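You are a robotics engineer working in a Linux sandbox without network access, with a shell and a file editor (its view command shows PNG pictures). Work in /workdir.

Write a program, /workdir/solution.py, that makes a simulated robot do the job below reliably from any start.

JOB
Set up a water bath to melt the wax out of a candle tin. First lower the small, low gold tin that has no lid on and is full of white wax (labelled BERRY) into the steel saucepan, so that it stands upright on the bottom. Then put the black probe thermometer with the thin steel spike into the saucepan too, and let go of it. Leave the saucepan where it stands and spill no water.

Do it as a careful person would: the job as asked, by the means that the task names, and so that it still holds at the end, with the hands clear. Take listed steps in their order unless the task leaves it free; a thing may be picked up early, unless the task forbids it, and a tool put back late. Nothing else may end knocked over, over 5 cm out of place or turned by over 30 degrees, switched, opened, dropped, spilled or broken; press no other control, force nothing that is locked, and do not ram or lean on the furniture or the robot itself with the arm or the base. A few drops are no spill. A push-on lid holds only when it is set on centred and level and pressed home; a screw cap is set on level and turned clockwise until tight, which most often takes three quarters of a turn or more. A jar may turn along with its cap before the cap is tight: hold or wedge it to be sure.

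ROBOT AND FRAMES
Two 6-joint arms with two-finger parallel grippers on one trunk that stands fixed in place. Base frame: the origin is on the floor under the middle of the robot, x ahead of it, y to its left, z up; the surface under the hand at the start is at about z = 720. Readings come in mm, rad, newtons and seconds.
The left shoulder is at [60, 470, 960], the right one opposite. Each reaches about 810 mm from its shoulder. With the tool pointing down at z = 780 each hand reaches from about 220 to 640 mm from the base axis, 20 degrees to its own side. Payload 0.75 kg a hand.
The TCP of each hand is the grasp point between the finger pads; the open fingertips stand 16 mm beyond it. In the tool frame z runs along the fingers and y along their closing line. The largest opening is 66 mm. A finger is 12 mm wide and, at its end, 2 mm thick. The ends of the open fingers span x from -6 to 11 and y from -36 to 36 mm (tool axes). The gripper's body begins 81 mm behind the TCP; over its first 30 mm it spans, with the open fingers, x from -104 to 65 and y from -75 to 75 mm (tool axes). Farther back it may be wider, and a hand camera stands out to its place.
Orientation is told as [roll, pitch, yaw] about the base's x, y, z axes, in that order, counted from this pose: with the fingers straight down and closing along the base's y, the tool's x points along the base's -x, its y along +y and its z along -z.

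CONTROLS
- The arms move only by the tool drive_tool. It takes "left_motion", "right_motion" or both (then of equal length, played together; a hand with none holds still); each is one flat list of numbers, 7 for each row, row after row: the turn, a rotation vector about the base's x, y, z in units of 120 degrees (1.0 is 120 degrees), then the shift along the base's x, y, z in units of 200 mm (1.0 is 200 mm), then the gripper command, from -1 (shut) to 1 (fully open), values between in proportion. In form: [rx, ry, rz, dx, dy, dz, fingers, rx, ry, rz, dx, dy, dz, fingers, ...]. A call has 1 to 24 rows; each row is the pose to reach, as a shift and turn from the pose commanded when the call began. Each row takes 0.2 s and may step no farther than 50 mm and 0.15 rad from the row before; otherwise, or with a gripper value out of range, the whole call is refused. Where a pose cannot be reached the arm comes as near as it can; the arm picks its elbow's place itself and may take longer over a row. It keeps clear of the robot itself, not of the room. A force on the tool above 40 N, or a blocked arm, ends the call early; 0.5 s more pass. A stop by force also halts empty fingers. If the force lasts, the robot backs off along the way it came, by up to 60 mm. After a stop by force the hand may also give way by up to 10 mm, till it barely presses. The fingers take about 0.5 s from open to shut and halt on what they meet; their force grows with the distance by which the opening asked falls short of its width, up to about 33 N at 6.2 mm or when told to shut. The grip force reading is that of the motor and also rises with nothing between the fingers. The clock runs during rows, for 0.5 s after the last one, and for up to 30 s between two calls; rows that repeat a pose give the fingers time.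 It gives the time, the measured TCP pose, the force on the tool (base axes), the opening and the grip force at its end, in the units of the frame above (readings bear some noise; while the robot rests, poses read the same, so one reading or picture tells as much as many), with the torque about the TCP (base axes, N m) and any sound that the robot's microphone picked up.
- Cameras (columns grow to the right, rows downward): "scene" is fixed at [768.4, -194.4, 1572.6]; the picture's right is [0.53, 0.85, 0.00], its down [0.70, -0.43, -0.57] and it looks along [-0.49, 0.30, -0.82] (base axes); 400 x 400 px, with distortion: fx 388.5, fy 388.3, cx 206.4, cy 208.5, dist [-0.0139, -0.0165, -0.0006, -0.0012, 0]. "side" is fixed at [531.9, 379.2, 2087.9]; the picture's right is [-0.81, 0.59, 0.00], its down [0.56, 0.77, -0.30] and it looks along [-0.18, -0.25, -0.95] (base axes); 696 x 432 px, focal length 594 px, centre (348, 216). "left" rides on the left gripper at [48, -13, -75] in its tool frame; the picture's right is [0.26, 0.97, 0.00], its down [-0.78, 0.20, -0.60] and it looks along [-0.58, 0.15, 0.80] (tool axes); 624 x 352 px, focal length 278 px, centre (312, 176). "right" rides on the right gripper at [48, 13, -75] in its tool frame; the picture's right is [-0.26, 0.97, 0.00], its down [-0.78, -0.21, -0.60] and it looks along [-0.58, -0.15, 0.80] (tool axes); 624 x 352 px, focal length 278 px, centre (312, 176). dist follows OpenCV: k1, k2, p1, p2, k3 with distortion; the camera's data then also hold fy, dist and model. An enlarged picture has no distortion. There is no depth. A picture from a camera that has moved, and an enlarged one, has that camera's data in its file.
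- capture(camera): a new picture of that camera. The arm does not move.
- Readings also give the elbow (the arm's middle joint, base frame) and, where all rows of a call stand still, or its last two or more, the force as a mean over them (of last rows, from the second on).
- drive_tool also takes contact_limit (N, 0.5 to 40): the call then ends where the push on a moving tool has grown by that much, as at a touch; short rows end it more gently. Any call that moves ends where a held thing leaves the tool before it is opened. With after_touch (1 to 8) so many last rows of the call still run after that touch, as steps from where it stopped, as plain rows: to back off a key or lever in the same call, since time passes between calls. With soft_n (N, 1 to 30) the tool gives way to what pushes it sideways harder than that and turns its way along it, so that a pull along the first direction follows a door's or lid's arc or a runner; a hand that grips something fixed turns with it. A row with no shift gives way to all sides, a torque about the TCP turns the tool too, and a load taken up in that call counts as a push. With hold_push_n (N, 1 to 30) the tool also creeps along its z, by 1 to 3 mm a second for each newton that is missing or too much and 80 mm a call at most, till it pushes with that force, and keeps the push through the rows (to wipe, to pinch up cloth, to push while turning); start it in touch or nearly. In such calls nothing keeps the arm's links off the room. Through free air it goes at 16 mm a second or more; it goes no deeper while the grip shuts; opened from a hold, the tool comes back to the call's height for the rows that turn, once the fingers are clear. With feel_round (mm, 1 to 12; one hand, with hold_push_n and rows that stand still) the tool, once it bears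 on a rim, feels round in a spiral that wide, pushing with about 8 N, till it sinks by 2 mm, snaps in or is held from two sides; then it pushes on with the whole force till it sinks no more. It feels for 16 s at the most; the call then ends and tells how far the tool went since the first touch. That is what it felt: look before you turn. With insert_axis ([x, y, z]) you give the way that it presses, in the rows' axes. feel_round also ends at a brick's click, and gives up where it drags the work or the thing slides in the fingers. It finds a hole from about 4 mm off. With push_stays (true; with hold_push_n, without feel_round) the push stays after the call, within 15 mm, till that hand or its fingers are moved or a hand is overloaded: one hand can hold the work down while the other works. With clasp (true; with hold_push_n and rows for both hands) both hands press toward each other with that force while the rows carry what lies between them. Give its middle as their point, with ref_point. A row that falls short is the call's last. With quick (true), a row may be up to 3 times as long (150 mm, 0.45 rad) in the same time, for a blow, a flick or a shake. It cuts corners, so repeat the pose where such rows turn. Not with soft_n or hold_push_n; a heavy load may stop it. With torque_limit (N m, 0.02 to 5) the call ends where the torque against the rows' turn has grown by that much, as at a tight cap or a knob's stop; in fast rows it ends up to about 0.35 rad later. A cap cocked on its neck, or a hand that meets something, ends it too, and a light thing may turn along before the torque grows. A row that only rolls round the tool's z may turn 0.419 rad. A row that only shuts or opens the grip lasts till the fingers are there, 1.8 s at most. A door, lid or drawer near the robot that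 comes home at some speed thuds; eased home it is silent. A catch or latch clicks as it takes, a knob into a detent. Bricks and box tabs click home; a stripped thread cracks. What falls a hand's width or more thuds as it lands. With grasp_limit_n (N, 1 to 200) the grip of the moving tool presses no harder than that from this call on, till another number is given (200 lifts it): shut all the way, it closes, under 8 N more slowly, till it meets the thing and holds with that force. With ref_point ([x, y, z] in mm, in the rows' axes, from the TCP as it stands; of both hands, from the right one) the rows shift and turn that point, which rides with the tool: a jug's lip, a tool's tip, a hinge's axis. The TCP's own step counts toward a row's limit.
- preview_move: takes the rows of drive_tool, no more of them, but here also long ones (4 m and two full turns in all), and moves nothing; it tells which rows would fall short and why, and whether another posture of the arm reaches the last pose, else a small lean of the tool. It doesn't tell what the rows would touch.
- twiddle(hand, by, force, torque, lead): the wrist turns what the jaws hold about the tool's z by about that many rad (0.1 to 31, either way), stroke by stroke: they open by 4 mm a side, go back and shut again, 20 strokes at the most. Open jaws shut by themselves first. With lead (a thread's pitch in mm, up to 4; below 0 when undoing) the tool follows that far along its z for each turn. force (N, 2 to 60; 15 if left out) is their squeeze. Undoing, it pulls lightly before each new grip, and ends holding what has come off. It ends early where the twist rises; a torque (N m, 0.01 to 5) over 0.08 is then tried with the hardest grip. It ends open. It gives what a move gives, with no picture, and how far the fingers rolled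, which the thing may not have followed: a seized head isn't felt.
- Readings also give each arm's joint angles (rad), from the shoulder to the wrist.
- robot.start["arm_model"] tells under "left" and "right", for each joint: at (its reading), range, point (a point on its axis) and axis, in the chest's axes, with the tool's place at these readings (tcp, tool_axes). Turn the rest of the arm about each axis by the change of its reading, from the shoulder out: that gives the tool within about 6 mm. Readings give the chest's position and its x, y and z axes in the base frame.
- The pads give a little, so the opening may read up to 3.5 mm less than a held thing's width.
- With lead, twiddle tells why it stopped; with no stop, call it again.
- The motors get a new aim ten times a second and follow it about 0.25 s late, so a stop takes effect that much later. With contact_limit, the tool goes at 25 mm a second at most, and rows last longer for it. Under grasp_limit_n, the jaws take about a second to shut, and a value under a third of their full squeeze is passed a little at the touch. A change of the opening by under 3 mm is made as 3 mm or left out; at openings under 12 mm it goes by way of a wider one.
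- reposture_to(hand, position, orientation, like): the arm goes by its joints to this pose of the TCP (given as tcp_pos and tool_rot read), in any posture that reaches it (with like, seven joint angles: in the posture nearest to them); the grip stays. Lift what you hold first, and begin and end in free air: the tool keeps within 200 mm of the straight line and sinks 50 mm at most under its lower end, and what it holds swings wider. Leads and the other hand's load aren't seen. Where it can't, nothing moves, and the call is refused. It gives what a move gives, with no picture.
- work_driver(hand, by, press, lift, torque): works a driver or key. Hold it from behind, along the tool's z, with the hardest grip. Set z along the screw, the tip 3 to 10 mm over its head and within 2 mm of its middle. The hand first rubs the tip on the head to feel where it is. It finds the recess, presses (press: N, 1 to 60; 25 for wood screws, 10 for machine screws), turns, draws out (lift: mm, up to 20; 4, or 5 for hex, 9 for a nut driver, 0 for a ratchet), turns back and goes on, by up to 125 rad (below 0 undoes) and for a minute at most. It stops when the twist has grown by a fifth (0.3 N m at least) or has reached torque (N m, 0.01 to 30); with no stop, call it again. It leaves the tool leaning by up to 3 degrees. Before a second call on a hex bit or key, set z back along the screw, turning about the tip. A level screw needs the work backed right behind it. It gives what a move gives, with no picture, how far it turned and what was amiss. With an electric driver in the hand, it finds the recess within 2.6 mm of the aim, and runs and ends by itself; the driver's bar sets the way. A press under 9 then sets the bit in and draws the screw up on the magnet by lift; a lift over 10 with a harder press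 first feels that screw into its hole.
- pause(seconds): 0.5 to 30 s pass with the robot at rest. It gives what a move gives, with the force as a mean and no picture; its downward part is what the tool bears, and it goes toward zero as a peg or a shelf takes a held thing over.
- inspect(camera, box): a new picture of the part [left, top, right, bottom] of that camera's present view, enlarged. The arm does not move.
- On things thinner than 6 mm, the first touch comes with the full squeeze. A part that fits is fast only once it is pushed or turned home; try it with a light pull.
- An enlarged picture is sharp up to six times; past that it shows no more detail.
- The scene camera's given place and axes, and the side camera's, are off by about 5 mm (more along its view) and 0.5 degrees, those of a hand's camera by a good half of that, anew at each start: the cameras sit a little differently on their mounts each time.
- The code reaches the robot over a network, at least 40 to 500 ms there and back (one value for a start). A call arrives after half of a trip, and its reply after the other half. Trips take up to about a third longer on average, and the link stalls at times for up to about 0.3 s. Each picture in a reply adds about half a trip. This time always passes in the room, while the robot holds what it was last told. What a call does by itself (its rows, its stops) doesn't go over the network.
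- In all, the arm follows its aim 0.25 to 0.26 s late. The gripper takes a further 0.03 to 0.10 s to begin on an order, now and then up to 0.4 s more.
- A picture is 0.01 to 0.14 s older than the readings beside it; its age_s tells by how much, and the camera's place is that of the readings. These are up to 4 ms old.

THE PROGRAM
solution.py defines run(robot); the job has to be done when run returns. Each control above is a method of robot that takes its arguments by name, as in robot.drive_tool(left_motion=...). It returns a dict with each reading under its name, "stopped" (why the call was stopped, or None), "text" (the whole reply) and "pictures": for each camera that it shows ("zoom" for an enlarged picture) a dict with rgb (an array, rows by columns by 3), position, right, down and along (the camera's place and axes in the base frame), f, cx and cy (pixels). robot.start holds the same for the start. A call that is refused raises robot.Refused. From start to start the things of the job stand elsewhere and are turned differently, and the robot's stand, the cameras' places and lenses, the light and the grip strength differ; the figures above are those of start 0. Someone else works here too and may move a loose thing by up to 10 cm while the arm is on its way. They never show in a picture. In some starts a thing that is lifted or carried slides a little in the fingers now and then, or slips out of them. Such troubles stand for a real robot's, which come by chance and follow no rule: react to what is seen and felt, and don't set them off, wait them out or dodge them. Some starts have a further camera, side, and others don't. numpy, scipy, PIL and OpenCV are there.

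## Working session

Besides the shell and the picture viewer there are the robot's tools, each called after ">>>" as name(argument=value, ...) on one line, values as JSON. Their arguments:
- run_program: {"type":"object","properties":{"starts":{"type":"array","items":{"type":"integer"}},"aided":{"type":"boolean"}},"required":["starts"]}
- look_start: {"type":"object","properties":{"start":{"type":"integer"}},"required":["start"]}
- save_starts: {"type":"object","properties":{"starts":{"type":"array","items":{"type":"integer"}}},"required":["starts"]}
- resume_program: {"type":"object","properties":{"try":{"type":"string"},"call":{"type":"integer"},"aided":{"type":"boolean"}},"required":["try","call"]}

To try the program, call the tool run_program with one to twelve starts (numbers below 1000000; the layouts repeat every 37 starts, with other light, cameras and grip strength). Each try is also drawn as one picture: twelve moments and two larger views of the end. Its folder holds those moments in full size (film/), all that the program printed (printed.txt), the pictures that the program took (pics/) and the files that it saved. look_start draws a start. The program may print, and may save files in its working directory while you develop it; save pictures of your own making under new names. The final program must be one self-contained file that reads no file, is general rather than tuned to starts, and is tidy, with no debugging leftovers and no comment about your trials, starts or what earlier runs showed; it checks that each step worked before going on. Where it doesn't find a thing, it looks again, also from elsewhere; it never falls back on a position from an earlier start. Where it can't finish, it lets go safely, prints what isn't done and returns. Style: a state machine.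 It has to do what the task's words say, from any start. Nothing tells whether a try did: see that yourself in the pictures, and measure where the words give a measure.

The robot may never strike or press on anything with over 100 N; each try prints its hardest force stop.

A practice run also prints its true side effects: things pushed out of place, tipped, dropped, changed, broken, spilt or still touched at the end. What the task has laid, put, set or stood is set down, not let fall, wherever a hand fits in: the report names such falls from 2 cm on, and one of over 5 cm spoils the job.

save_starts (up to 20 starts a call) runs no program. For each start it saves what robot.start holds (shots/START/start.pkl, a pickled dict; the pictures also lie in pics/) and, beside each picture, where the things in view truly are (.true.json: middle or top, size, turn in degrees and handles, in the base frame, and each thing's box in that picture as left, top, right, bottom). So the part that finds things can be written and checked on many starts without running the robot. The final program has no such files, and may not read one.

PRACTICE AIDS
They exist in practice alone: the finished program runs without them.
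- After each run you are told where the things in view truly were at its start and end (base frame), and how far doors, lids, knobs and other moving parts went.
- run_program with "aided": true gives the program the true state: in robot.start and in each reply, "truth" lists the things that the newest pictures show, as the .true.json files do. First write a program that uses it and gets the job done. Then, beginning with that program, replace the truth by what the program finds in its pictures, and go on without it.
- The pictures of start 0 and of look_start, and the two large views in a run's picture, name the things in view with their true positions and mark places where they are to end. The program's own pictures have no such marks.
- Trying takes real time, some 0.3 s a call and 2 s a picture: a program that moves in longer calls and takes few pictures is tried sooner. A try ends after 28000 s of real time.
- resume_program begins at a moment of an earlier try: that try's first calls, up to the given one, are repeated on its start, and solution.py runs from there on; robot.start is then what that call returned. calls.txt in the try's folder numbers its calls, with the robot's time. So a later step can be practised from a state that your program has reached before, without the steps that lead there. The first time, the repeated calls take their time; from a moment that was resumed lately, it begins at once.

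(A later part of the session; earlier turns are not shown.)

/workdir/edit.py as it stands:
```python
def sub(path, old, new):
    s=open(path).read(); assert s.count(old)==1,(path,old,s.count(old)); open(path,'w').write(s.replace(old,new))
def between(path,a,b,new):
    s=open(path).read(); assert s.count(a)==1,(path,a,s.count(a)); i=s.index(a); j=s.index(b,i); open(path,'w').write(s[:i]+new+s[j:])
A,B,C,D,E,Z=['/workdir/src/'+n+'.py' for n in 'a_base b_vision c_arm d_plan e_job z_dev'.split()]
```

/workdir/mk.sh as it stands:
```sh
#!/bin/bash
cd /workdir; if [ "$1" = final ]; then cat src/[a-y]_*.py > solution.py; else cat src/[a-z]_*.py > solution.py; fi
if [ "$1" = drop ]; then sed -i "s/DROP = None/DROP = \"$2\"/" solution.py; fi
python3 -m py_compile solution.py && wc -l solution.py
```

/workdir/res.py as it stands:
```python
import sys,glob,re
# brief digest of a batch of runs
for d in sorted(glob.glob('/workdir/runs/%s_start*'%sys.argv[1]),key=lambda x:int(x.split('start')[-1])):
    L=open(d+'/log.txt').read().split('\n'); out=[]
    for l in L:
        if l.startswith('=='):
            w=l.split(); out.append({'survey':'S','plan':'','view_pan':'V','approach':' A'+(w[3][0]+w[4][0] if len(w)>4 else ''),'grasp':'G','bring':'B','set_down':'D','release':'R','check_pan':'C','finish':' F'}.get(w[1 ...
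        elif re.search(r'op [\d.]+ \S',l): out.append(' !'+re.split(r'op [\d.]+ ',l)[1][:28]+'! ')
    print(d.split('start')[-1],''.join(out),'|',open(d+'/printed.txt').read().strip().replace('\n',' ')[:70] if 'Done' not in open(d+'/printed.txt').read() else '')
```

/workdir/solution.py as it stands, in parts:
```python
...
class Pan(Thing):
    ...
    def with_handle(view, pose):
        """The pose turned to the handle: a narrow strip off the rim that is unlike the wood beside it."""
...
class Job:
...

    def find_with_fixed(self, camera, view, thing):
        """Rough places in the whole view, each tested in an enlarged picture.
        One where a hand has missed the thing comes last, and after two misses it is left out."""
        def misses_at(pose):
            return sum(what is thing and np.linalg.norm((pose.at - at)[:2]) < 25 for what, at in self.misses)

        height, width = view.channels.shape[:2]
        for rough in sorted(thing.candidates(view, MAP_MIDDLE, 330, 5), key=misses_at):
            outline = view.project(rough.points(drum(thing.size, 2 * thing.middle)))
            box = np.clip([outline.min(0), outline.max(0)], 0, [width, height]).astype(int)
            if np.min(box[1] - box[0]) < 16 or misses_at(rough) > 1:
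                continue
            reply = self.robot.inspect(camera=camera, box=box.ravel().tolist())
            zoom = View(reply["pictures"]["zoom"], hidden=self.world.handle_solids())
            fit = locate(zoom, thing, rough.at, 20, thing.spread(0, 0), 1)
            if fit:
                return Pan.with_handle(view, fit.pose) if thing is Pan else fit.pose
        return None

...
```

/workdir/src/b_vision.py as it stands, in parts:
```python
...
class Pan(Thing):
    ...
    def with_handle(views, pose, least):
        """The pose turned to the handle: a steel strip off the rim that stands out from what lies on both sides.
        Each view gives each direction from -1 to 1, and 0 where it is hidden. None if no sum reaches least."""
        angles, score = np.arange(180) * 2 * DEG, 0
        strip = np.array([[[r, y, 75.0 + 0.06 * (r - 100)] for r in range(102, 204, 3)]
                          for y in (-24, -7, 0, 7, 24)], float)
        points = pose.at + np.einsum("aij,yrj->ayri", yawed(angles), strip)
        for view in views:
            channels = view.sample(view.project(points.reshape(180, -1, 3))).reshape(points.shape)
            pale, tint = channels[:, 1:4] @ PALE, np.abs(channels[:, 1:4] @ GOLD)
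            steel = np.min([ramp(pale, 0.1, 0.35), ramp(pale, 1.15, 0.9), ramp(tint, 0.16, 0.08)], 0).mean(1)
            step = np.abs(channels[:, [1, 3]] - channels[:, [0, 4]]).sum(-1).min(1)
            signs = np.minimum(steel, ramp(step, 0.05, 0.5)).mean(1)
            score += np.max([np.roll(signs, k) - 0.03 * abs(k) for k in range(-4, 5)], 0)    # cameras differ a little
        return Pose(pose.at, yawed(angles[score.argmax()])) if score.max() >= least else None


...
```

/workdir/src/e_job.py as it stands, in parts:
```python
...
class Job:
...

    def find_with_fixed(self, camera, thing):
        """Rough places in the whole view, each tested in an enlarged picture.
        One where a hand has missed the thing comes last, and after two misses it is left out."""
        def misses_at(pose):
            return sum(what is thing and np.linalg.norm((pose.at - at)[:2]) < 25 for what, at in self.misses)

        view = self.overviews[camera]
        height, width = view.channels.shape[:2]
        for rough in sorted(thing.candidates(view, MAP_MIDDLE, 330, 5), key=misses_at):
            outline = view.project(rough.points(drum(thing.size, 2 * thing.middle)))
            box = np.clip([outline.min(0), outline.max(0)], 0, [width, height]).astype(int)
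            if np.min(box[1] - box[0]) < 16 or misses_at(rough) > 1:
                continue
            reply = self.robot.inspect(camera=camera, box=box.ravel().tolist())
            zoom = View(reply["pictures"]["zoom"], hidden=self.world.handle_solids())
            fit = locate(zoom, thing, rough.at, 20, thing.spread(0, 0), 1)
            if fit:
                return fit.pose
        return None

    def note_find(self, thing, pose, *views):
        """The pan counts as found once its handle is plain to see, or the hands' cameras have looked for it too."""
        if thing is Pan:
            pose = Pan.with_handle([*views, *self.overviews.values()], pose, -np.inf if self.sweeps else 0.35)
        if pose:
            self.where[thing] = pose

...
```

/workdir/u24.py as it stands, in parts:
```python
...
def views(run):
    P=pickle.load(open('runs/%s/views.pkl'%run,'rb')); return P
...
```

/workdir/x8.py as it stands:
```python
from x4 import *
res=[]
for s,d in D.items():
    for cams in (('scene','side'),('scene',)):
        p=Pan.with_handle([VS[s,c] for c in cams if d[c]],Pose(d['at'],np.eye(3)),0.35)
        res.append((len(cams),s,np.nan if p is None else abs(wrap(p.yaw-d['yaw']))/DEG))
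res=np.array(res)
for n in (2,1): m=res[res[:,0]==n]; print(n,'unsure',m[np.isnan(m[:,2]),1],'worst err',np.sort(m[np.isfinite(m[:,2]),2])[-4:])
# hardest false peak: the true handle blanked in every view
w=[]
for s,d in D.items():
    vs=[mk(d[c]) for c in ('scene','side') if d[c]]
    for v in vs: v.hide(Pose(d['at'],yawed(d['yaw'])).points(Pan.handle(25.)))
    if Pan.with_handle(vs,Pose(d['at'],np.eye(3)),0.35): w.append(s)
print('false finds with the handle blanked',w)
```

```bash
cd /workdir && cp -r src src_v11; python3 res.py 040; for s in 169 46 83 11 143; do echo -n "$s handle "; grep 'sauce ok' runs/040_start$s/log.txt | grep -v 'yaw -\?0$' | head -1 | sed 's/.*yaw//'; done
./mk.sh final && python3 - <<'E'
s=open('solution.py').read().rstrip()+'\n'; open('solution.py','w').write(s)
import re,ast
print('long',[i+1 for i,l in enumerate(s.split('\n')) if len(l)>120])
print('io',re.findall(r'\bopen\(|pickle|imwrite|truth|\.save|traceback|dev hook',s))
t=ast.parse(s)
names=[n.name for n in ast.walk(t) if isinstance(n,(ast.FunctionDef,ast.ClassDef))]+[x.id for n in t.body if isinstance(n,ast.Assign) for tg in n.targets for x in ast.walk(tg) if isinstance(x,ast.Name)]
print('unused',[n for n in set(names) if len(re.findall(r'\b'+n+r'\b',s))<2 and not n.startswith('__')])
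E
cp solution.py final_v5.py; diff final_v4.py final_v5.py | grep -c '^>'; sed -n '/def note_find/,/^$/p;/def survey/,/^$/p' solution.py
```

```text
11 S <search>S ArcG <put_back>R ArcGBDRV AlcG <lost> <search>S AlcGBDRC ArtGBDR AltGB !stopped in row 4 (left hand)!  <lost> <search>S ArtGBDR AltGBDRC F | 
46 S <search>S ArcGBDRV AlcGB !stopped in row 3 (left hand)!  <lost> <search>S AlcGBDRC ArtGBDR AltGBDRC F | 
83 S ArcGBDRV AlcGBDRC ArtGBDR AltGBDRC F | 
143 S <search>SV AlcGBDRC ArtGBDR AltGBDRC F | 
169 S ArcG <put_back>R Arc <search>SV AlcGBDRC ArtGBDR AltGBDRC F | 
169 handle  84
46 handle  -168
83 handle  -166
11 handle  -110
143 handle  104
1581 solution.py
long []
io []
unused []
30
    def note_find(self, thing, pose, *views):
        """The pan counts as found once its handle is plain to see, or the hands' cameras have looked for it too."""
        if thing is Pan:
            pose = Pan.with_handle([*views, *self.overviews.values()], pose, -np.inf if self.sweeps else 0.35)
        if pose:
            self.where[thing] = pose

    def survey(self):
        """Find whatever is not known, with the fixed cameras."""
        self.overviews = {camera: self.fixed_view(camera) for camera in self.fixed_cameras}
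        for camera in self.fixed_cameras:
            for thing in self.missing:
                pose = self.find_with_fixed(camera, thing)
                if pose:
                    self.note_find(thing, pose)
        if self.missing:
            return self.search
        if self.world.room is None or self.misses:
            self.world.map_table(self.overviews.values())
        return self.plan
```

```bash
cd /workdir && python3 - <<'E'
from edit import *
sub(B,'''            score += np.max([np.roll(signs, k) - 0.03 * abs(k) for k in range(-4, 5)], 0)    # cameras differ a little
''','''            play = 0 if view is views[0] else 4      # the pose is from the first view; other cameras differ a little
            score += np.max([np.roll(signs, k) - 0.02 * abs(k) for k in range(-play, play + 1)], 0)
''')
sub(E,'def note_find(self, thing, pose, *views):','def note_find(self, thing, pose, view):')
sub(E,'''            pose = Pan.with_handle([*views, *self.overviews.values()], pose, -np.inf if self.sweeps else 0.35)
''','''            others = [other for other in self.overviews.values() if other is not view]
            pose = Pan.with_handle([view] + others, pose, -np.inf if self.sweeps else 0.35)
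''')
sub(E,'''        for camera in self.fixed_cameras:
            for thing in self.missing:
                pose = self.find_with_fixed(camera, thing)
                if pose:
                    self.note_find(thing, pose)
''','''        for camera, view in self.overviews.items():
            for thing in self.missing:
                pose = self.find_with_fixed(camera, view, thing)
                if pose:
                    self.note_find(thing, pose, view)
''')
sub(E,'def find_with_fixed(self, camera, thing):','def find_with_fixed(self, camera, view, thing):')
sub(E,'''        view = self.overviews[camera]
''','')
E
cat >> x8.py <<'E'
m=res[res[:,0]==2]; print('over 4 deg',m[m[:,2]>4.5][:,1:].tolist(),'169:',m[m[:,1]==169,2])
E
python3 x8.py
./mk.sh final && python3 - <<'E'
s=open('solution.py').read().rstrip()+'\n'; open('solution.py','w').write(s)
import re,ast
print('long',[i+1 for i,l in enumerate(s.split('\n')) if len(l)>120],'io',re.findall(r'\bopen\(|pickle|imwrite|truth|\.save|traceback|dev hook',s))
E
cp solution.py final_v5.py; rm -rf src_v11; cp -r src src_v11
```

```text
2 unsure [11. 83. 46.] worst err [3. 3. 3. 4.]
1 unsure [ 11.  77.  83.  46.  61. 143.] worst err [3. 3. 4. 4.]
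false finds with the handle blanked []
over 4 deg [] 169: [0.]
1582 solution.py
long [] io []
```

>>> run_program(starts=[181,182,183,184,185,186,187,188,189,190,191,206])

```text
start 181: the program ran to its end; ended at 158 s after 116 calls; force stops 0; side effects: none; picture: runs/041_start181/film.png
truly, at the start (base frame, mm): candle tin middle [269.0, 28.0, 738.0], turned -48.0 degrees; saucepan top [341.0, 222.0, 726.0], turned 88.0 degrees; probe thermometer middle [430.0, -168.0, 728.0], turned -83.0 degrees; saucepan middle [344.0, 294.0, 763.0], turned 88.0 degrees; thermometer power button middle [421.0, -92.0, 738.0], slid to -0.0 (shut 0.0, open 1.0); thermometer hold button middle [426.0, -130.0, 738.0], slid to -0.0 (shut 0.0, open 1.0); tin lid middle [350.0, -250.0, 726.0], turned -90.0 degrees; crumpled tissue middle [555.0, 74.0, 729.0], its own corners [[528.0, 110.0, 726.0], [534.0, 47.0, 720.0], [582.0, 44.0, 720.0], [576.0, 99.0, 721.0]], 61% lying open; lighter middle [644.0, 118.0, 726.0], turned -60.0 degrees
truly, at the end (base frame, mm): candle tin middle [341.0, 256.0, 744.0], turned -61.0 degrees; saucepan top [341.0, 222.0, 726.0], turned 88.0 degrees; probe thermometer middle [334.0, 212.0, 773.0], turned 1.0 degrees; saucepan middle [344.0, 294.0, 763.0], turned 88.0 degrees; thermometer power button middle [272.0, 212.0, 818.0], slid to -0.0 (shut 0.0, open 1.0); thermometer hold button middle [305.0, 212.0, 800.0], slid to -0.0 (shut 0.0, open 1.0); tin lid middle [350.0, -250.0, 726.0], turned -90.0 degrees; fresh tissue middle [529.0, -550.0, 721.0], its own corners [[480.0, -495.0, 721.0], [470.0, -594.0, 720.0], [573.0, -605.0, 720.0], [582.0, -506.0, 720.0]], 100% lying open; spoon middle [540.0, -435.0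, 729.0], turned 6.0 degrees
truly, parts that move: thermometer power button slides from 0 (shut) to 1 (open) mm: -0 at the start, -0 to -0 on the way, -0 at the end; thermometer hold button slides from 0 (shut) to 1 (open) mm: -0 at the start, -0 to -0 on the way, -0 at the end; scale power button slides from 0 (shut) to 1 (open) mm: -0 at the start, -0 to -0 on the way, -0 at the end; scale tare button slides from 0 (shut) to 1 (open) mm: -0 at the start, -0 to -0 on the way, -0 at the end; scale light button slides from 0 (shut) to 1 (open) mm: -0 at the start, -0 to -0 on the way, -0 at the end; notebook cover turns from 0 (shut) to 178 (open) degrees: -0 at the start, -0 to -0 on the way, -0 at the end; gas knob turns from 0 (shut) to -120 (open) degrees: -0 at the start, -0 to -0 on the way, -0 at the end
Done: the tin stands in the saucepan and the thermometer leans in it.

start 182: the program ran to its end; ended at 166 s after 162 calls; force stops 0; side effects: none; picture: runs/041_start182/film.png
truly, at the start (base frame, mm): candle tin middle [412.0, -49.0, 738.0], turned 64.0 degrees; saucepan top [427.0, 283.0, 726.0], turned -162.0 degrees; probe thermometer middle [311.0, -65.0, 728.0], turned 96.0 degrees; saucepan middle [359.0, 260.0, 763.0], turned -162.0 degrees; thermometer hold button middle [315.0, -104.0, 738.0], slid to -0.0 (shut 0.0, open 1.0); thermometer power button middle [320.0, -141.0, 738.0], slid to -0.0 (shut 0.0, open 1.0); tin lid middle [350.0, -250.0, 726.0], turned -90.0 degrees; crumpled tissue middle [555.0, 74.0, 729.0], its own corners [[528.0, 110.0, 726.0], [534.0, 47.0, 720.0], [582.0, 44.0, 720.0], [576.0, 99.0, 721.0]], 61% lying open; scale power button middle [657.0, -83.0, 744.0], slid to -0.0 (shut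 0.0, open 1.0); scale tare button middle [660.0, -100.0, 744.0], slid to -0.0 (shut 0.0, open 1.0); scale light button middle [662.0, -117.0, 744.0], slid to -0.0 (shut 0.0, open 1.0); lighter middle [644.0, 118.0, 726.0], turned -60.0 degrees; black pen middle [702.0, 260.0, 725.0], turned 111.0 degrees; paper tissue middle [615.0, -237.0, 720.0], its own corners [[543.0, -224.0, 720.0], [597.0, -308.0, 720.0], [686.0, -251.0, 720.0], [633.0, -167.0, 720.0]], 100% lying open; notebook cover middle [588.0, -290.0, 726.0], turned to -0.0 degrees (shut 0.0, open 178.0); wooden stick middle [734.0, 3.0, 765.0], turned -108.0 degrees
truly, at the end (base frame, mm): candle tin middle [425.0, 267.0, 744.0], turned 50.0 degrees; saucepan top [427.0, 283.0, 726.0], turned -162.0 degrees; probe thermometer middle [423.0, 296.0, 773.0], turned -15.0 degrees; saucepan middle [359.0, 260.0, 763.0], turned -162.0 degrees; thermometer power button middle [363.0, 311.0, 818.0], slid to -0.0 (shut 0.0, open 1.0); thermometer hold button middle [394.0, 302.0, 800.0], slid to -0.0 (shut 0.0, open 1.0); tin lid middle [350.0, -250.0, 726.0], turned -90.0 degrees; fresh tissue middle [529.0, -550.0, 721.0], its own corners [[480.0, -495.0, 721.0], [470.0, -594.0, 720.0], [573.0, -605.0, 720.0], [582.0, -506.0, 720.0]], 100% lying open; spoon middle [540.0, -435.0, 729.0], turned 6.0 degrees
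truly, parts that move: thermometer hold button slides from 0 (shut) to 1 (open) mm: -0 at the start, -0 to -0 on the way, -0 at the end; thermometer power button slides from 0 (shut) to 1 (open) mm: -0 at the start, -0 to -0 on the way, -0 at the end; scale power button slides from 0 (shut) to 1 (open) mm: -0 at the start, -0 to -0 on the way, -0 at the end; scale tare button slides from 0 (shut) to 1 (open) mm: -0 at the start, -0 to -0 on the way, -0 at the end; scale light button slides from 0 (shut) to 1 (open) mm: -0 at the start, -0 to -0 on the way, -0 at the end; notebook cover turns from 0 (shut) to 178 (open) degrees: -0 at the start, -0 to -0 on the way, -0 at the end; lighter button slides from 0 (shut) to 4 (open) mm: -0 at the start, -0 to -0 on the way, -0 at the end; gas knob turns from 0 (shut) to -120 (open) degrees: -0 at the start, -0 to -0 on the way, -0 at the end
Done: the tin stands in the saucepan and the thermometer leans in it.

start 183: the program ran to its end; ended at 269 s after 205 calls; force stops 0; side effects: none; picture: runs/041_start183/film.png
truly, at the start (base frame, mm): candle tin middle [538.0, -155.0, 738.0], turned 158.0 degrees; saucepan top [337.0, 48.0, 726.0], turned 102.0 degrees; probe thermometer middle [271.0, -129.0, 728.0], turned 169.0 degrees; saucepan middle [322.0, 118.0, 763.0], turned 102.0 degrees; thermometer power button middle [346.0, -143.0, 738.0], slid to -0.0 (shut 0.0, open 1.0); tin lid middle [400.0, -350.0, 726.0], turned -90.0 degrees; crumpled tissue middle [605.0, -26.0, 729.0], its own corners [[578.0, 10.0, 726.0], [584.0, -53.0, 720.0], [632.0, -56.0, 720.0], [626.0, -1.0, 721.0]], 61% lying open; scale power button middle [707.0, -183.0, 744.0], slid to -0.0 (shut 0.0, open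 1.0); scale tare button middle [709.0, -200.0, 744.0], slid to -0.0 (shut 0.0, open 1.0); scale light button middle [712.0, -217.0, 744.0], slid to -0.0 (shut 0.0, open 1.0); paper tissue middle [665.0, -337.0, 720.0], its own corners [[593.0, -324.0, 720.0], [647.0, -408.0, 720.0], [736.0, -351.0, 720.0], [683.0, -267.0, 720.0]], 100% lying open; notebook cover middle [638.0, -390.0, 726.0], turned to -0.0 degrees (shut 0.0, open 178.0); notebook middle [638.0, -390.0, 723.0], turned -76.0 degrees; lighter middle [694.0, 18.0, 726.0], turned -60.0 degrees
truly, at the end (base frame, mm): candle tin middle [340.0, 77.0, 744.0], turned 171.0 degrees; saucepan top [323.0, 75.0, 726.0], turned 98.0 degrees; probe thermometer middle [309.0, 58.0, 774.0], turned 116.0 degrees; saucepan middle [314.0, 147.0, 763.0], turned 98.0 degrees; tin lid middle [400.0, -350.0, 726.0], turned -90.0 degrees
truly, parts that move: thermometer power button slides from 0 (shut) to 1 (open) mm: -0 at the start, -0 to -0 on the way, -0 at the end; scale power button slides from 0 (shut) to 1 (open) mm: -0 at the start, -0 to -0 on the way, -0 at the end; scale tare button slides from 0 (shut) to 1 (open) mm: -0 at the start, -0 to -0 on the way, -0 at the end; scale light button slides from 0 (shut) to 1 (open) mm: -0 at the start, -0 to -0 on the way, -0 at the end; notebook cover turns from 0 (shut) to 178 (open) degrees: -0 at the start, -0 to -0 on the way, -0 at the end; thermometer hold button slides from 0 (shut) to 1 (open) mm: -0 at the start, -0 to -0 on the way, -0 at the end; lighter button slides from 0 (shut) to 4 (open) mm: -0 at the start, -0 to -0 on the way, -0 at the end
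The thermometer is not in the fingers; looking for it again.
The thermometer is not in the fingers; looking for it again.
Done: the tin stands in the saucepan and the thermometer leans in it.

start 184: the program ran to its end; ended at 192 s after 164 calls; force stops 0; side effects: none; picture: runs/041_start184/film.png
truly, at the start (base frame, mm): candle tin middle [463.0, -42.0, 738.0], turned 7.0 degrees; saucepan top [380.0, 291.0, 726.0], turned -94.0 degrees; probe thermometer middle [278.0, -94.0, 728.0], turned 106.0 degrees; saucepan middle [375.0, 219.0, 763.0], turned -94.0 degrees; tin lid middle [350.0, -300.0, 726.0], turned -90.0 degrees; crumpled tissue middle [555.0, 24.0, 729.0], its own corners [[528.0, 60.0, 726.0], [534.0, -3.0, 720.0], [582.0, -6.0, 720.0], [576.0, 49.0, 721.0]], 61% lying open
truly, at the end (base frame, mm): candle tin middle [357.0, 302.0, 744.0], turned 36.0 degrees; saucepan top [380.0, 291.0, 726.0], turned -94.0 degrees; probe thermometer middle [392.0, 295.0, 773.0], turned -108.0 degrees; saucepan middle [375.0, 219.0, 763.0], turned -94.0 degrees; thermometer power button middle [410.0, 354.0, 818.0], slid to -0.0 (shut 0.0, open 1.0); thermometer hold button middle [400.0, 323.0, 800.0], slid to -0.0 (shut 0.0, open 1.0); tin lid middle [350.0, -300.0, 726.0], turned -90.0 degrees; spoon middle [540.0, -485.0, 729.0], turned 6.0 degrees; fresh tissue middle [529.0, -600.0, 721.0], its own corners [[481.0, -545.0, 721.0], [470.0, -644.0, 720.0], [573.0, -655.0, 720.0], [582.0, -555.0, 720.0]], 100% lying open; notebook cover middle [588.0, -340.0, 726.0], turned to -0.0 degrees (shut 0.0, open 178.0)
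truly, parts that move: thermometer hold button slides from 0 (shut) to 1 (open) mm: -0 at the start, -0 to -0 on the way, -0 at the end; thermometer power button slides from 0 (shut) to 1 (open) mm: -0 at the start, -0 to -0 on the way, -0 at the end; scale power button slides from 0 (shut) to 1 (open) mm: -0 at the start, -0 to -0 on the way, -0 at the end; scale tare button slides from 0 (shut) to 1 (open) mm: -0 at the start, -0 to -0 on the way, -0 at the end; scale light button slides from 0 (shut) to 1 (open) mm: -0 at the start, -0 to -0 on the way, -0 at the end; lighter button slides from 0 (shut) to 4 (open) mm: -0 at the start, -0 to -0 on the way, -0 at the end; notebook cover turns from 0 (shut) to 178 (open) degrees: -0 at the start, -0 to -0 on the way, -0 at the end; gas knob turns from 0 (shut) to -120 (open) degrees: -0 at the start, -0 to -0 on the way, -0 at the end
Done: the tin stands in the saucepan and the thermometer leans in it.

start 185: the program ran to its end; ended at 345 s after 245 calls; force stops 0; side effects: none; picture: runs/041_start185/film.png
truly, at the start (base frame, mm): candle tin middle [517.0, -96.0, 738.0], turned 122.0 degrees; saucepan top [457.0, 323.0, 726.0], turned -163.0 degrees; probe thermometer middle [280.0, -33.0, 728.0], turned 118.0 degrees; saucepan middle [388.0, 302.0, 763.0], turned -163.0 degrees; tin lid middle [400.0, -250.0, 726.0], turned -90.0 degrees; crumpled tissue middle [605.0, 74.0, 729.0], its own corners [[578.0, 110.0, 726.0], [584.0, 47.0, 720.0], [632.0, 44.0, 720.0], [626.0, 99.0, 721.0]], 61% lying open
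truly, at the end (base frame, mm): candle tin middle [444.0, 349.0, 744.0], turned 124.0 degrees; saucepan top [457.0, 323.0, 726.0], turned -163.0 degrees; probe thermometer middle [457.0, 311.0, 773.0], turned 36.0 degrees; saucepan middle [388.0, 302.0, 763.0], turned -163.0 degrees; thermometer power button middle [405.0, 276.0, 818.0], slid to -0.0 (shut 0.0, open 1.0); thermometer hold button middle [432.0, 295.0, 800.0], slid to -0.0 (shut 0.0, open 1.0); tin lid middle [400.0, -250.0, 726.0], turned -90.0 degrees; fresh tissue middle [579.0, -550.0, 721.0], its own corners [[531.0, -495.0, 721.0], [520.0, -594.0, 720.0], [623.0, -605.0, 720.0], [632.0, -505.0, 720.0]], 100% lying open
truly, parts that move: thermometer power button slides from 0 (shut) to 1 (open) mm: -0 at the start, -0 to -0 on the way, -0 at the end; thermometer hold button slides from 0 (shut) to 1 (open) mm: -0 at the start, -0 to -0 on the way, -0 at the end; scale tare button slides from 0 (shut) to 1 (open) mm: -0 at the start, -0 to -0 on the way, -0 at the end; scale power button slides from 0 (shut) to 1 (open) mm: -0 at the start, -0 to -0 on the way, -0 at the end; scale light button slides from 0 (shut) to 1 (open) mm: -0 at the start, -0 to -0 on the way, -0 at the end; notebook cover turns from 0 (shut) to 178 (open) degrees: -0 at the start, -0 to -0 on the way, -0 at the end; gas knob turns from 0 (shut) to -120 (open) degrees: -0 at the start, -0 to -0 on the way, -0 at the end
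Done: the tin stands in the saucepan and the thermometer leans in it.

start 186: the program ran to its end; ended at 397 s after 252 calls; force stops 0; side effects: none; picture: runs/041_start186/film.png
truly, at the start (base frame, mm): candle tin middle [544.0, -89.0, 738.0], turned 4.0 degrees; saucepan top [449.0, 273.0, 726.0], turned 178.0 degrees; probe thermometer middle [355.0, -199.0, 728.0], turned -159.0 degrees; saucepan middle [377.0, 276.0, 763.0], turned 178.0 degrees; tin lid middle [400.0, -300.0, 726.0], turned -90.0 degrees; crumpled tissue middle [605.0, 24.0, 729.0], its own corners [[578.0, 60.0, 726.0], [584.0, -3.0, 720.0], [632.0, -6.0, 720.0], [626.0, 49.0, 721.0]], 61% lying open; scale power button middle [707.0, -133.0, 744.0], slid to -0.0 (shut 0.0, open 1.0); scale tare button middle [710.0, -150.0, 744.0], slid to -0.0 (shut 0.0, open 1.0); scale light button middle [712.0, -167.0, 744.0], slid to -0.0 (shut 0.0, open 1.0)
truly, at the end (base frame, mm): candle tin middle [435.0, 302.0, 744.0], turned -33.0 degrees; saucepan top [449.0, 273.0, 726.0], turned 178.0 degrees; probe thermometer middle [448.0, 261.0, 773.0], turned 29.0 degrees; saucepan middle [377.0, 276.0, 763.0], turned 178.0 degrees; tin lid middle [400.0, -300.0, 726.0], turned -90.0 degrees
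truly, parts that move: scale power button slides from 0 (shut) to 1 (open) mm: -0 at the start, -0 to -0 on the way, -0 at the end; scale tare button slides from 0 (shut) to 1 (open) mm: -0 at the start, -0 to -0 on the way, -0 at the end; scale light button slides from 0 (shut) to 1 (open) mm: -0 at the start, -0 to -0 on the way, -0 at the end; thermometer hold button slides from 0 (shut) to 1 (open) mm: -0 at the start, -0 to -0 on the way, -0 at the end; thermometer power button slides from 0 (shut) to 1 (open) mm: -0 at the start, -0 to -0 on the way, -0 at the end; notebook cover turns from 0 (shut) to 178 (open) degrees: -0 at the start, -0 to -0 on the way, -0 at the end; lighter button slides from 0 (shut) to 4 (open) mm: -0 at the start, -0 to -0 on the way, -0 at the end; gas knob turns from 0 (shut) to -120 (open) degrees: -0 at the start, -0 to -0 on the way, -0 at the end
The thermometer is not in the fingers; looking for it again.
The thermometer is not in the fingers; looking for it again.
Done: the tin stands in the saucepan and the thermometer leans in it.

start 187: the program ran to its end; ended at 346 s after 234 calls; force stops 0; side effects: none; picture: runs/041_start187/film.png
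truly, at the start (base frame, mm): candle tin middle [513.0, -129.0, 738.0], turned -128.0 degrees; saucepan top [391.0, 134.0, 726.0], turned -152.0 degrees; probe thermometer middle [356.0, -133.0, 728.0], turned -164.0 degrees; saucepan middle [327.0, 100.0, 763.0], turned -152.0 degrees; tin lid middle [350.0, -350.0, 726.0], turned -90.0 degrees; spoon middle [540.0, -535.0, 729.0], turned 6.0 degrees; notebook cover middle [588.0, -390.0, 726.0], turned to -0.0 degrees (shut 0.0, open 178.0); notebook middle [588.0, -390.0, 723.0], turned -75.0 degrees; fresh tissue middle [529.0, -650.0, 721.0], its own corners [[481.0, -595.0, 721.0], [470.0, -694.0, 720.0], [573.0, -705.0, 720.0], [582.0, -605.0, 720.0]], 100% lying open; crumpled tissue middle [555.0, -26.0, 729.0], its own corners [[528.0, 10.0, 726.0], [534.0, -53.0, 720.0], [582.0, -56.0, 720.0], [576.0, -1.0, 721.0]], 61% lying open; paper tissue middle [615.0, -337.0, 720.0], its own corners [[543.0, -323.0, 720.0], [597.0, -408.0, 720.0], [687.0, -351.0, 720.0], [633.0, -266.0, 720.0]], 100% lying open; lighter middle [644.0, 18.0, 726.0], turned -60.0 degrees; tin lid middle [695.0, -650.0, 769.0], turned -50.0 degrees; black pen middle [702.0, 160.0, 725.0], turned 111.0 degrees; tin lid middle [745.0, -565.0, 769.0], turned -90.0 degrees
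truly, at the end (base frame, mm): candle tin middle [374.0, 160.0, 744.0], turned -43.0 degrees; saucepan top [391.0, 134.0, 726.0], turned -152.0 degrees; probe thermometer middle [405.0, 132.0, 773.0], turned -130.0 degrees; saucepan middle [327.0, 100.0, 763.0], turned -152.0 degrees; tin lid middle [350.0, -350.0, 726.0], turned -90.0 degrees; thermometer power button middle [444.0, 180.0, 818.0], slid to -0.0 (shut 0.0, open 1.0); thermometer hold button middle [423.0, 155.0, 800.0], slid to -0.0 (shut 0.0, open 1.0); spoon middle [540.0, -535.0, 729.0], turned 6.0 degrees; notebook cover middle [588.0, -390.0, 726.0], turned to -0.0 degrees (shut 0.0, open 178.0); fresh tissue middle [529.0, -650.0, 721.0], its own corners [[481.0, -595.0, 721.0], [470.0, -694.0, 720.0], [573.0, -705.0, 720.0], [582.0, -605.0, 720.0]], 100% lying open; notebook middle [588.0, -390.0, 723.0], turned -75.0 degrees
truly, parts that move: notebook cover turns from 0 (shut) to 178 (open) degrees: -0 at the start, -0 to -0 on the way, -0 at the end; thermometer power button slides from 0 (shut) to 1 (open) mm: -0 at the start, -0 to -0 on the way, -0 at the end; thermometer hold button slides from 0 (shut) to 1 (open) mm: -0 at the start, -0 to -0 on the way, -0 at the end; scale power button slides from 0 (shut) to 1 (open) mm: -0 at the start, -0 to -0 on the way, -0 at the end; scale tare button slides from 0 (shut) to 1 (open) mm: -0 at the start, -0 to -0 on the way, -0 at the end; scale light button slides from 0 (shut) to 1 (open) mm: -0 at the start, -0 to -0 on the way, -0 at the end; lighter button slides from 0 (shut) to 4 (open) mm: -0 at the start, -0 to -0 on the way, -0 at the end; gas knob turns from 0 (shut) to -120 (open) degrees: -0 at the start, -0 to -0 on the way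, -0 at the end
The candle tin is not in the fingers; looking for it again.
Done: the tin stands in the saucepan and the thermometer leans in it.

start 188: the program ran to its end; ended at 174 s after 170 calls; force stops 0; side effects: none; picture: runs/041_start188/film.png
truly, at the start (base frame, mm): candle tin middle [447.0, -35.0, 738.0], turned -28.0 degrees; saucepan top [418.0, 333.0, 726.0], turned -127.0 degrees; probe thermometer middle [502.0, -255.0, 728.0], turned -88.0 degrees; saucepan middle [375.0, 275.0, 763.0], turned -127.0 degrees; tin lid middle [400.0, -250.0, 726.0], turned -90.0 degrees; crumpled tissue middle [605.0, 74.0, 729.0], its own corners [[578.0, 110.0, 726.0], [584.0, 47.0, 720.0], [632.0, 44.0, 720.0], [626.0, 99.0, 721.0]], 61% lying open; scale power button middle [707.0, -83.0, 744.0], slid to -0.0 (shut 0.0, open 1.0); scale tare button middle [710.0, -100.0, 744.0], slid to -0.0 (shut 0.0, open 1.0); scale light button middle [712.0, -117.0, 744.0], slid to -0.0 (shut 0.0, open 1.0)
truly, at the end (base frame, mm): candle tin middle [404.0, 361.0, 744.0], turned -79.0 degrees; saucepan top [418.0, 333.0, 726.0], turned -126.0 degrees; probe thermometer middle [415.0, 318.0, 773.0], turned 18.0 degrees; saucepan middle [375.0, 275.0, 763.0], turned -126.0 degrees; thermometer power button middle [356.0, 300.0, 818.0], slid to -0.0 (shut 0.0, open 1.0); thermometer hold button middle [387.0, 310.0, 800.0], slid to -0.0 (shut 0.0, open 1.0); tin lid middle [400.0, -250.0, 726.0], turned -90.0 degrees; fresh tissue middle [579.0, -550.0, 721.0], its own corners [[530.0, -495.0, 721.0], [520.0, -594.0, 720.0], [623.0, -605.0, 720.0], [632.0, -506.0, 720.0]], 100% lying open
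truly, parts that move: scale power button slides from 0 (shut) to 1 (open) mm: -0 at the start, -0 to -0 on the way, -0 at the end; scale tare button slides from 0 (shut) to 1 (open) mm: -0 at the start, -0 to -0 on the way, -0 at the end; scale light button slides from 0 (shut) to 1 (open) mm: -0 at the start, -0 to -0 on the way, -0 at the end; thermometer power button slides from 0 (shut) to 1 (open) mm: -0 at the start, -0 to -0 on the way, -0 at the end; thermometer hold button slides from 0 (shut) to 1 (open) mm: -0 at the start, -0 to -0 on the way, -0 at the end; notebook cover turns from 0 (shut) to 178 (open) degrees: -0 at the start, -0 to -0 on the way, -0 at the end; gas knob turns from 0 (shut) to -120 (open) degrees: -0 at the start, -0 to -0 on the way, -0 at the end; lighter button slides from 0 (shut) to 4 (open) mm: -0 at the start, -0 to -0 on the way, -0 at the end
Done: the tin stands in the saucepan and the thermometer leans in it.

start 189: the program ran to its end; ended at 232 s after 194 calls; force stops 0; side effects: none; picture: runs/041_start189/film.png
truly, at the start (base frame, mm): candle tin middle [367.0, -125.0, 738.0], turned 133.0 degrees; saucepan top [405.0, 134.0, 726.0], turned -9.0 degrees; probe thermometer middle [510.0, -141.0, 728.0], turned 101.0 degrees; saucepan middle [476.0, 123.0, 763.0], turned -9.0 degrees; tin lid middle [450.0, -400.0, 726.0], turned -90.0 degrees
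truly, at the end (base frame, mm): candle tin middle [417.0, 159.0, 744.0], turned -178.0 degrees; saucepan top [405.0, 134.0, 726.0], turned -9.0 degrees; probe thermometer middle [393.0, 128.0, 773.0], turned -30.0 degrees; saucepan middle [476.0, 123.0, 763.0], turned -9.0 degrees; tin lid middle [450.0, -400.0, 726.0], turned -90.0 degrees; thermometer power button middle [340.0, 160.0, 818.0], slid to -0.0 (shut 0.0, open 1.0); thermometer hold button middle [368.0, 144.0, 800.0], slid to -0.0 (shut 0.0, open 1.0)
truly, parts that move: thermometer hold button slides from 0 (shut) to 1 (open) mm: -0 at the start, -0 to -0 on the way, -0 at the end; thermometer power button slides from 0 (shut) to 1 (open) mm: -0 at the start, -0 to -0 on the way, -0 at the end; scale power button slides from 0 (shut) to 1 (open) mm: -0 at the start, -0 to -0 on the way, -0 at the end; scale tare button slides from 0 (shut) to 1 (open) mm: -0 at the start, -0 to -0 on the way, -0 at the end; scale light button slides from 0 (shut) to 1 (open) mm: -0 at the start, -0 to -0 on the way, -0 at the end; lighter button slides from 0 (shut) to 4 (open) mm: -0 at the start, -0 to -0 on the way, -0 at the end; gas knob turns from 0 (shut) to -120 (open) degrees: -0 at the start, -0 to -0 on the way, -0 at the end; notebook cover turns from 0 (shut) to 178 (open) degrees: -0 at the start, -0 to -0 on the way, -0 at the end
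Done: the tin stands in the saucepan and the thermometer leans in it.

start 190: the program ran to its end; ended at 215 s after 182 calls; force stops 0; side effects: none; picture: runs/041_start190/film.png
truly, at the start (base frame, mm): candle tin middle [396.0, -67.0, 738.0], turned -159.0 degrees; saucepan top [374.0, 153.0, 726.0], turned 94.0 degrees; probe thermometer middle [374.0, -192.0, 728.0], turned -17.0 degrees; saucepan middle [370.0, 225.0, 763.0], turned 94.0 degrees; tin lid middle [350.0, -300.0, 726.0], turned -90.0 degrees; crumpled tissue middle [555.0, 24.0, 729.0], its own corners [[528.0, 60.0, 726.0], [534.0, -3.0, 720.0], [582.0, -6.0, 720.0], [576.0, 49.0, 721.0]], 61% lying open
truly, at the end (base frame, mm): candle tin middle [373.0, 177.0, 744.0], turned 133.0 degrees; saucepan top [374.0, 153.0, 726.0], turned 94.0 degrees; probe thermometer middle [364.0, 133.0, 774.0], turned -4.0 degrees; saucepan middle [369.0, 225.0, 763.0], turned 94.0 degrees; tin lid middle [350.0, -300.0, 726.0], turned -90.0 degrees; thermometer power button middle [302.0, 139.0, 820.0], slid to -0.0 (shut 0.0, open 1.0); thermometer hold button middle [335.0, 136.0, 801.0], slid to -0.0 (shut 0.0, open 1.0); spoon middle [540.0, -485.0, 729.0], turned 6.0 degrees; fresh tissue middle [529.0, -600.0, 721.0], its own corners [[480.0, -545.0, 721.0], [470.0, -644.0, 720.0], [573.0, -655.0, 720.0], [582.0, -556.0, 720.0]], 100% lying open
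truly, parts that move: thermometer power button slides from 0 (shut) to 1 (open) mm: -0 at the start, -0 to -0 on the way, -0 at the end; thermometer hold button slides from 0 (shut) to 1 (open) mm: -0 at the start, -0 to -0 on the way, -0 at the end; scale power button slides from 0 (shut) to 1 (open) mm: -0 at the start, -0 to -0 on the way, -0 at the end; scale tare button slides from 0 (shut) to 1 (open) mm: -0 at the start, -0 to -0 on the way, -0 at the end; scale light button slides from 0 (shut) to 1 (open) mm: -0 at the start, -0 to -0 on the way, -0 at the end; notebook cover turns from 0 (shut) to 178 (open) degrees: -0 at the start, -0 to -0 on the way, -0 at the end; lighter button slides from 0 (shut) to 4 (open) mm: -0 at the start, -0 to -0 on the way, -0 at the end
The candle tin is not in the fingers; looking for it again.
Done: the tin stands in the saucepan and the thermometer leans in it.

start 191: the program ran to its end; ended at 165 s after 155 calls; force stops 0; side effects: none; picture: runs/041_start191/film.png
truly, at the start (base frame, mm): candle tin middle [270.0, -78.0, 738.0], turned -107.0 degrees; saucepan top [409.0, 102.0, 726.0], turned 165.0 degrees; probe thermometer middle [352.0, -270.0, 728.0], turned -4.0 degrees; saucepan middle [339.0, 121.0, 763.0], turned 165.0 degrees; tin lid middle [350.0, -350.0, 726.0], turned -90.0 degrees; spoon middle [540.0, -535.0, 729.0], turned 6.0 degrees; notebook cover middle [588.0, -390.0, 726.0], turned to -0.0 degrees (shut 0.0, open 178.0); notebook middle [588.0, -390.0, 723.0], turned -75.0 degrees; crumpled tissue middle [555.0, -26.0, 729.0], its own corners [[528.0, 10.0, 726.0], [534.0, -53.0, 720.0], [582.0, -56.0, 720.0], [576.0, -1.0, 721.0]], 61% lying open;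 fresh tissue middle [529.0, -650.0, 721.0], its own corners [[481.0, -595.0, 721.0], [470.0, -694.0, 720.0], [573.0, -705.0, 720.0], [582.0, -605.0, 720.0]], 100% lying open; paper tissue middle [615.0, -337.0, 720.0], its own corners [[543.0, -323.0, 720.0], [597.0, -408.0, 720.0], [687.0, -351.0, 720.0], [633.0, -266.0, 720.0]], 100% lying open; lighter middle [644.0, 18.0, 726.0], turned -60.0 degrees; tin lid middle [695.0, -650.0, 769.0], turned -50.0 degrees; tin lid middle [745.0, -565.0, 769.0], turned -90.0 degrees
truly, at the end (base frame, mm): candle tin middle [411.0, 87.0, 744.0], turned -106.0 degrees; saucepan top [409.0, 102.0, 726.0], turned 165.0 degrees; probe thermometer middle [413.0, 119.0, 773.0], turned -167.0 degrees; saucepan middle [339.0, 121.0, 763.0], turned 165.0 degrees; tin lid middle [350.0, -350.0, 726.0], turned -90.0 degrees; spoon middle [540.0, -535.0, 729.0], turned 6.0 degrees; thermometer power button middle [473.0, 131.0, 818.0], slid to -0.0 (shut 0.0, open 1.0); thermometer hold button middle [442.0, 124.0, 800.0], slid to -0.0 (shut 0.0, open 1.0); notebook cover middle [588.0, -390.0, 726.0], turned to -0.0 degrees (shut 0.0, open 178.0); notebook middle [588.0, -390.0, 723.0], turned -75.0 degrees; fresh tissue middle [529.0, -650.0, 721.0], its own corners [[481.0, -595.0, 721.0], [470.0, -694.0, 720.0], [573.0, -705.0, 720.0], [582.0, -605.0, 720.0]], 100% lying open
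truly, parts that move: notebook cover turns from 0 (shut) to 178 (open) degrees: -0 at the start, -0 to -0 on the way, -0 at the end; thermometer hold button slides from 0 (shut) to 1 (open) mm: -0 at the start, -0 to -0 on the way, -0 at the end; thermometer power button slides from 0 (shut) to 1 (open) mm: -0 at the start, -0 to -0 on the way, -0 at the end; scale power button slides from 0 (shut) to 1 (open) mm: -0 at the start, -0 to -0 on the way, -0 at the end; scale tare button slides from 0 (shut) to 1 (open) mm: -0 at the start, -0 to -0 on the way, -0 at the end; scale light button slides from 0 (shut) to 1 (open) mm: -0 at the start, -0 to -0 on the way, -0 at the end; lighter button slides from 0 (shut) to 4 (open) mm: -0 at the start, -0 to -0 on the way, -0 at the end
Done: the tin stands in the saucepan and the thermometer leans in it.

start 206: the program ran to its end; ended at 168 s after 139 calls; force stops 0; side effects: none; picture: runs/041_start206/film.png
truly, at the start (base frame, mm): candle tin middle [401.0, -42.0, 738.0], turned 165.0 degrees; saucepan top [314.0, 120.0, 726.0], turned 92.0 degrees; probe thermometer middle [357.0, -145.0, 728.0], turned -156.0 degrees; saucepan middle [312.0, 192.0, 763.0], turned 92.0 degrees; thermometer hold button middle [392.0, -129.0, 738.0], slid to -0.0 (shut 0.0, open 1.0); tin lid middle [300.0, -300.0, 726.0], turned -90.0 degrees; crumpled tissue middle [505.0, 24.0, 729.0], its own corners [[478.0, 60.0, 726.0], [484.0, -3.0, 720.0], [532.0, -6.0, 720.0], [526.0, 49.0, 721.0]], 61% lying open; scale power button middle [607.0, -133.0, 744.0], slid to -0.0 (shut 0.0, open 1.0); scale tare button middle [610.0, -150.0, 744.0], slid to -0.0 (shut 0.0, open 1.0); scale light button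 middle [612.0, -167.0, 744.0], slid to -0.0 (shut 0.0, open 1.0); lighter middle [594.0, 68.0, 726.0], turned -60.0 degrees; paper tissue middle [565.0, -287.0, 720.0], its own corners [[493.0, -273.0, 720.0], [547.0, -358.0, 720.0], [637.0, -301.0, 720.0], [583.0, -216.0, 720.0]], 100% lying open; notebook cover middle [538.0, -340.0, 726.0], turned to -0.0 degrees (shut 0.0, open 178.0); lighter button middle [617.0, 40.0, 726.0], slid to -0.0 (shut 0.0, open 4.0); notebook middle [538.0, -340.0, 723.0], turned -75.0 degrees; black pen middle [652.0, 210.0, 725.0], turned 111.0 degrees
truly, at the end (base frame, mm): candle tin middle [292.0, 108.0, 744.0], turned 89.0 degrees; saucepan top [315.0, 121.0, 726.0], turned 92.0 degrees; probe thermometer middle [320.0, 138.0, 773.0], turned -43.0 degrees; saucepan middle [312.0, 193.0, 763.0], turned 92.0 degrees; tin lid middle [300.0, -300.0, 726.0], turned -90.0 degrees; thermometer power button middle [275.0, 180.0, 819.0], slid to -0.0 (shut 0.0, open 1.0); thermometer hold button middle [298.0, 157.0, 801.0], slid to -0.0 (shut 0.0, open 1.0); spoon middle [490.0, -485.0, 729.0], turned 6.0 degrees; fresh tissue middle [479.0, -600.0, 721.0], its own corners [[431.0, -545.0, 721.0], [420.0, -644.0, 720.0], [523.0, -655.0, 720.0], [532.0, -555.0, 720.0]], 100% lying open; notebook cover middle [538.0, -340.0, 726.0], turned to -0.0 degrees (shut 0.0, open 178.0); notebook middle [538.0, -340.0, 723.0], turned -75.0 degrees; gas knob middle [493.0, 558.0, 644.0], turned to -0.0 degrees (shut 0.0, open -120.0)
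truly, parts that move: thermometer hold button slides from 0 (shut) to 1 (open) mm: -0 at the start, -0 to -0 on the way, -0 at the end; scale power button slides from 0 (shut) to 1 (open) mm: -0 at the start, -0 to -0 on the way, -0 at the end; scale tare button slides from 0 (shut) to 1 (open) mm: -0 at the start, -0 to -0 on the way, -0 at the end; scale light button slides from 0 (shut) to 1 (open) mm: -0 at the start, -0 to -0 on the way, -0 at the end; notebook cover turns from 0 (shut) to 178 (open) degrees: -0 at the start, -0 to -0 on the way, -0 at the end; lighter button slides from 0 (shut) to 4 (open) mm: -0 at the start, -0 to -0 on the way, -0 at the end; thermometer power button slides from 0 (shut) to 1 (open) mm: -0 at the start, -0 to -0 on the way, -0 at the end; gas knob turns from 0 (shut) to -120 (open) degrees: -0 at the start, -0 to -0 on the way, -0 at the end
Done: the tin stands in the saucepan and the thermometer leans in it.
```

View /workdir/runs/041_start183/film.png

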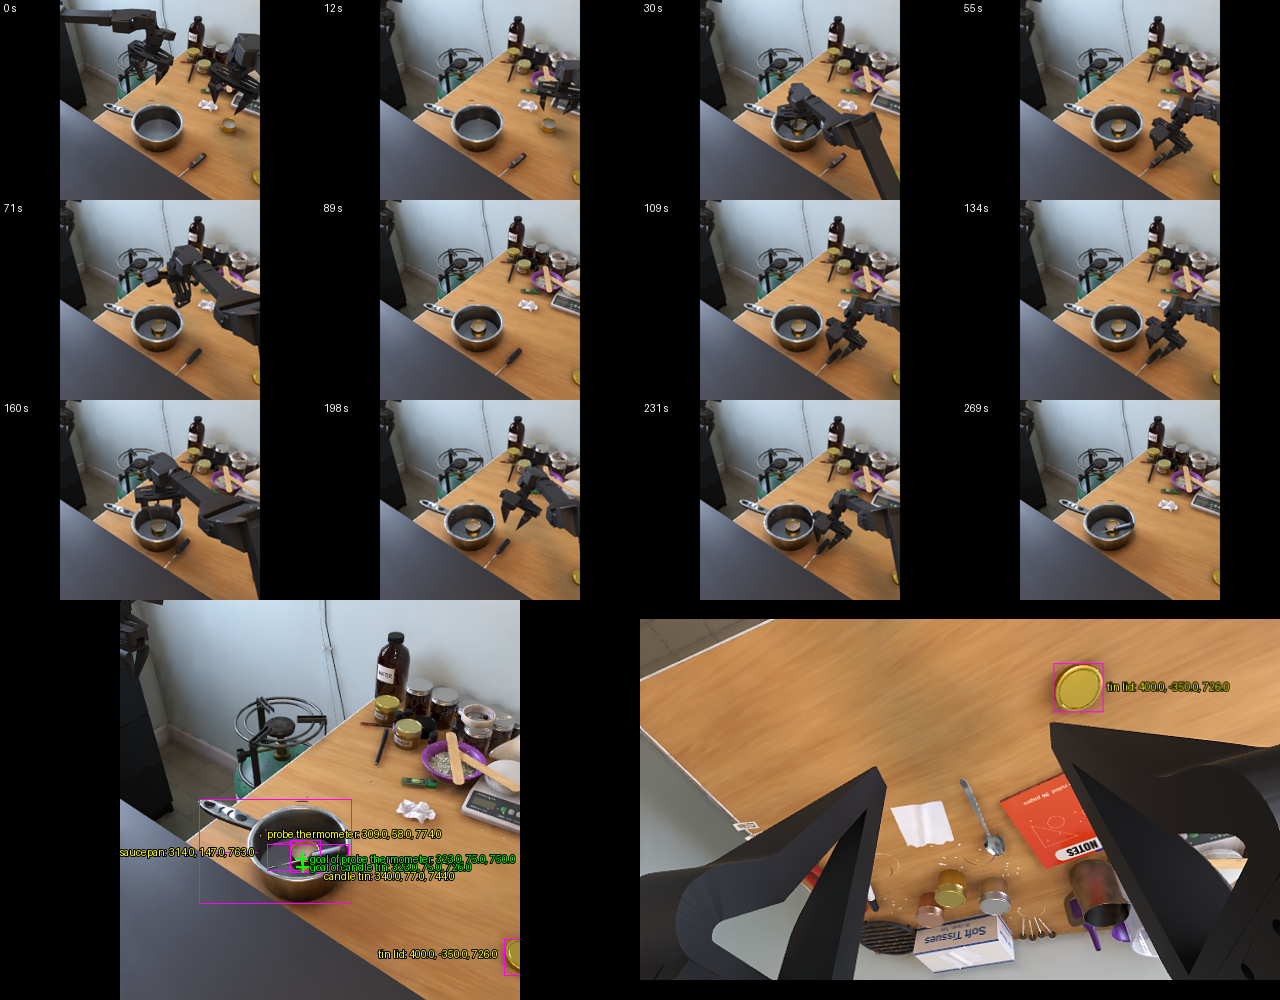

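```bash
cd /workdir && ls runs/041_start183/pics | grep png | sed 's/.png//' | grep -v zoom | tr '\n' ' '; grep -E 'capture' runs/041_start183/calls.txt | awk '{printf "%s:%d ",$1,$2}'
```

```text
000_left 000_right 000_scene 000_side 001_scene 002_side 010_right 014_right 016_right 019_right 022_right 026_right 031_right 034_right 037_right 053_right 058_right 060_right 063_right 067_right 073_right 081_right 084_right 090_right 093_scene 094_side 100_right 103_right 106_right 114_right 122_right 126_right 130_right 136_right 142_right 149_right 152_right 157_right 159_scene 160_side 166_right 170_right 175_right 180_right 187_scene 188_side 194_right 198_right 202_right 209_right 213_right 217_right 221_right 234_right 1:0 2:0 9:8 12:12 14:14 17:16 19:17 23:20 27:23 30:27 32:30 46:42 50:49 52:52 54:54 58:58 63:63 69:70 72:74 77:83 79:88 80:88 85:99 87:102 90:106 97:112 104:121 107:125 111:130 116:136 121:143 127:151 130:154 134:161 136:166 137:167 142:178 146:183 150:188 155:193 161:206 162:207 167:218 171:223 175:228 181:234 185:240 188:245 192:250 204:261 
```

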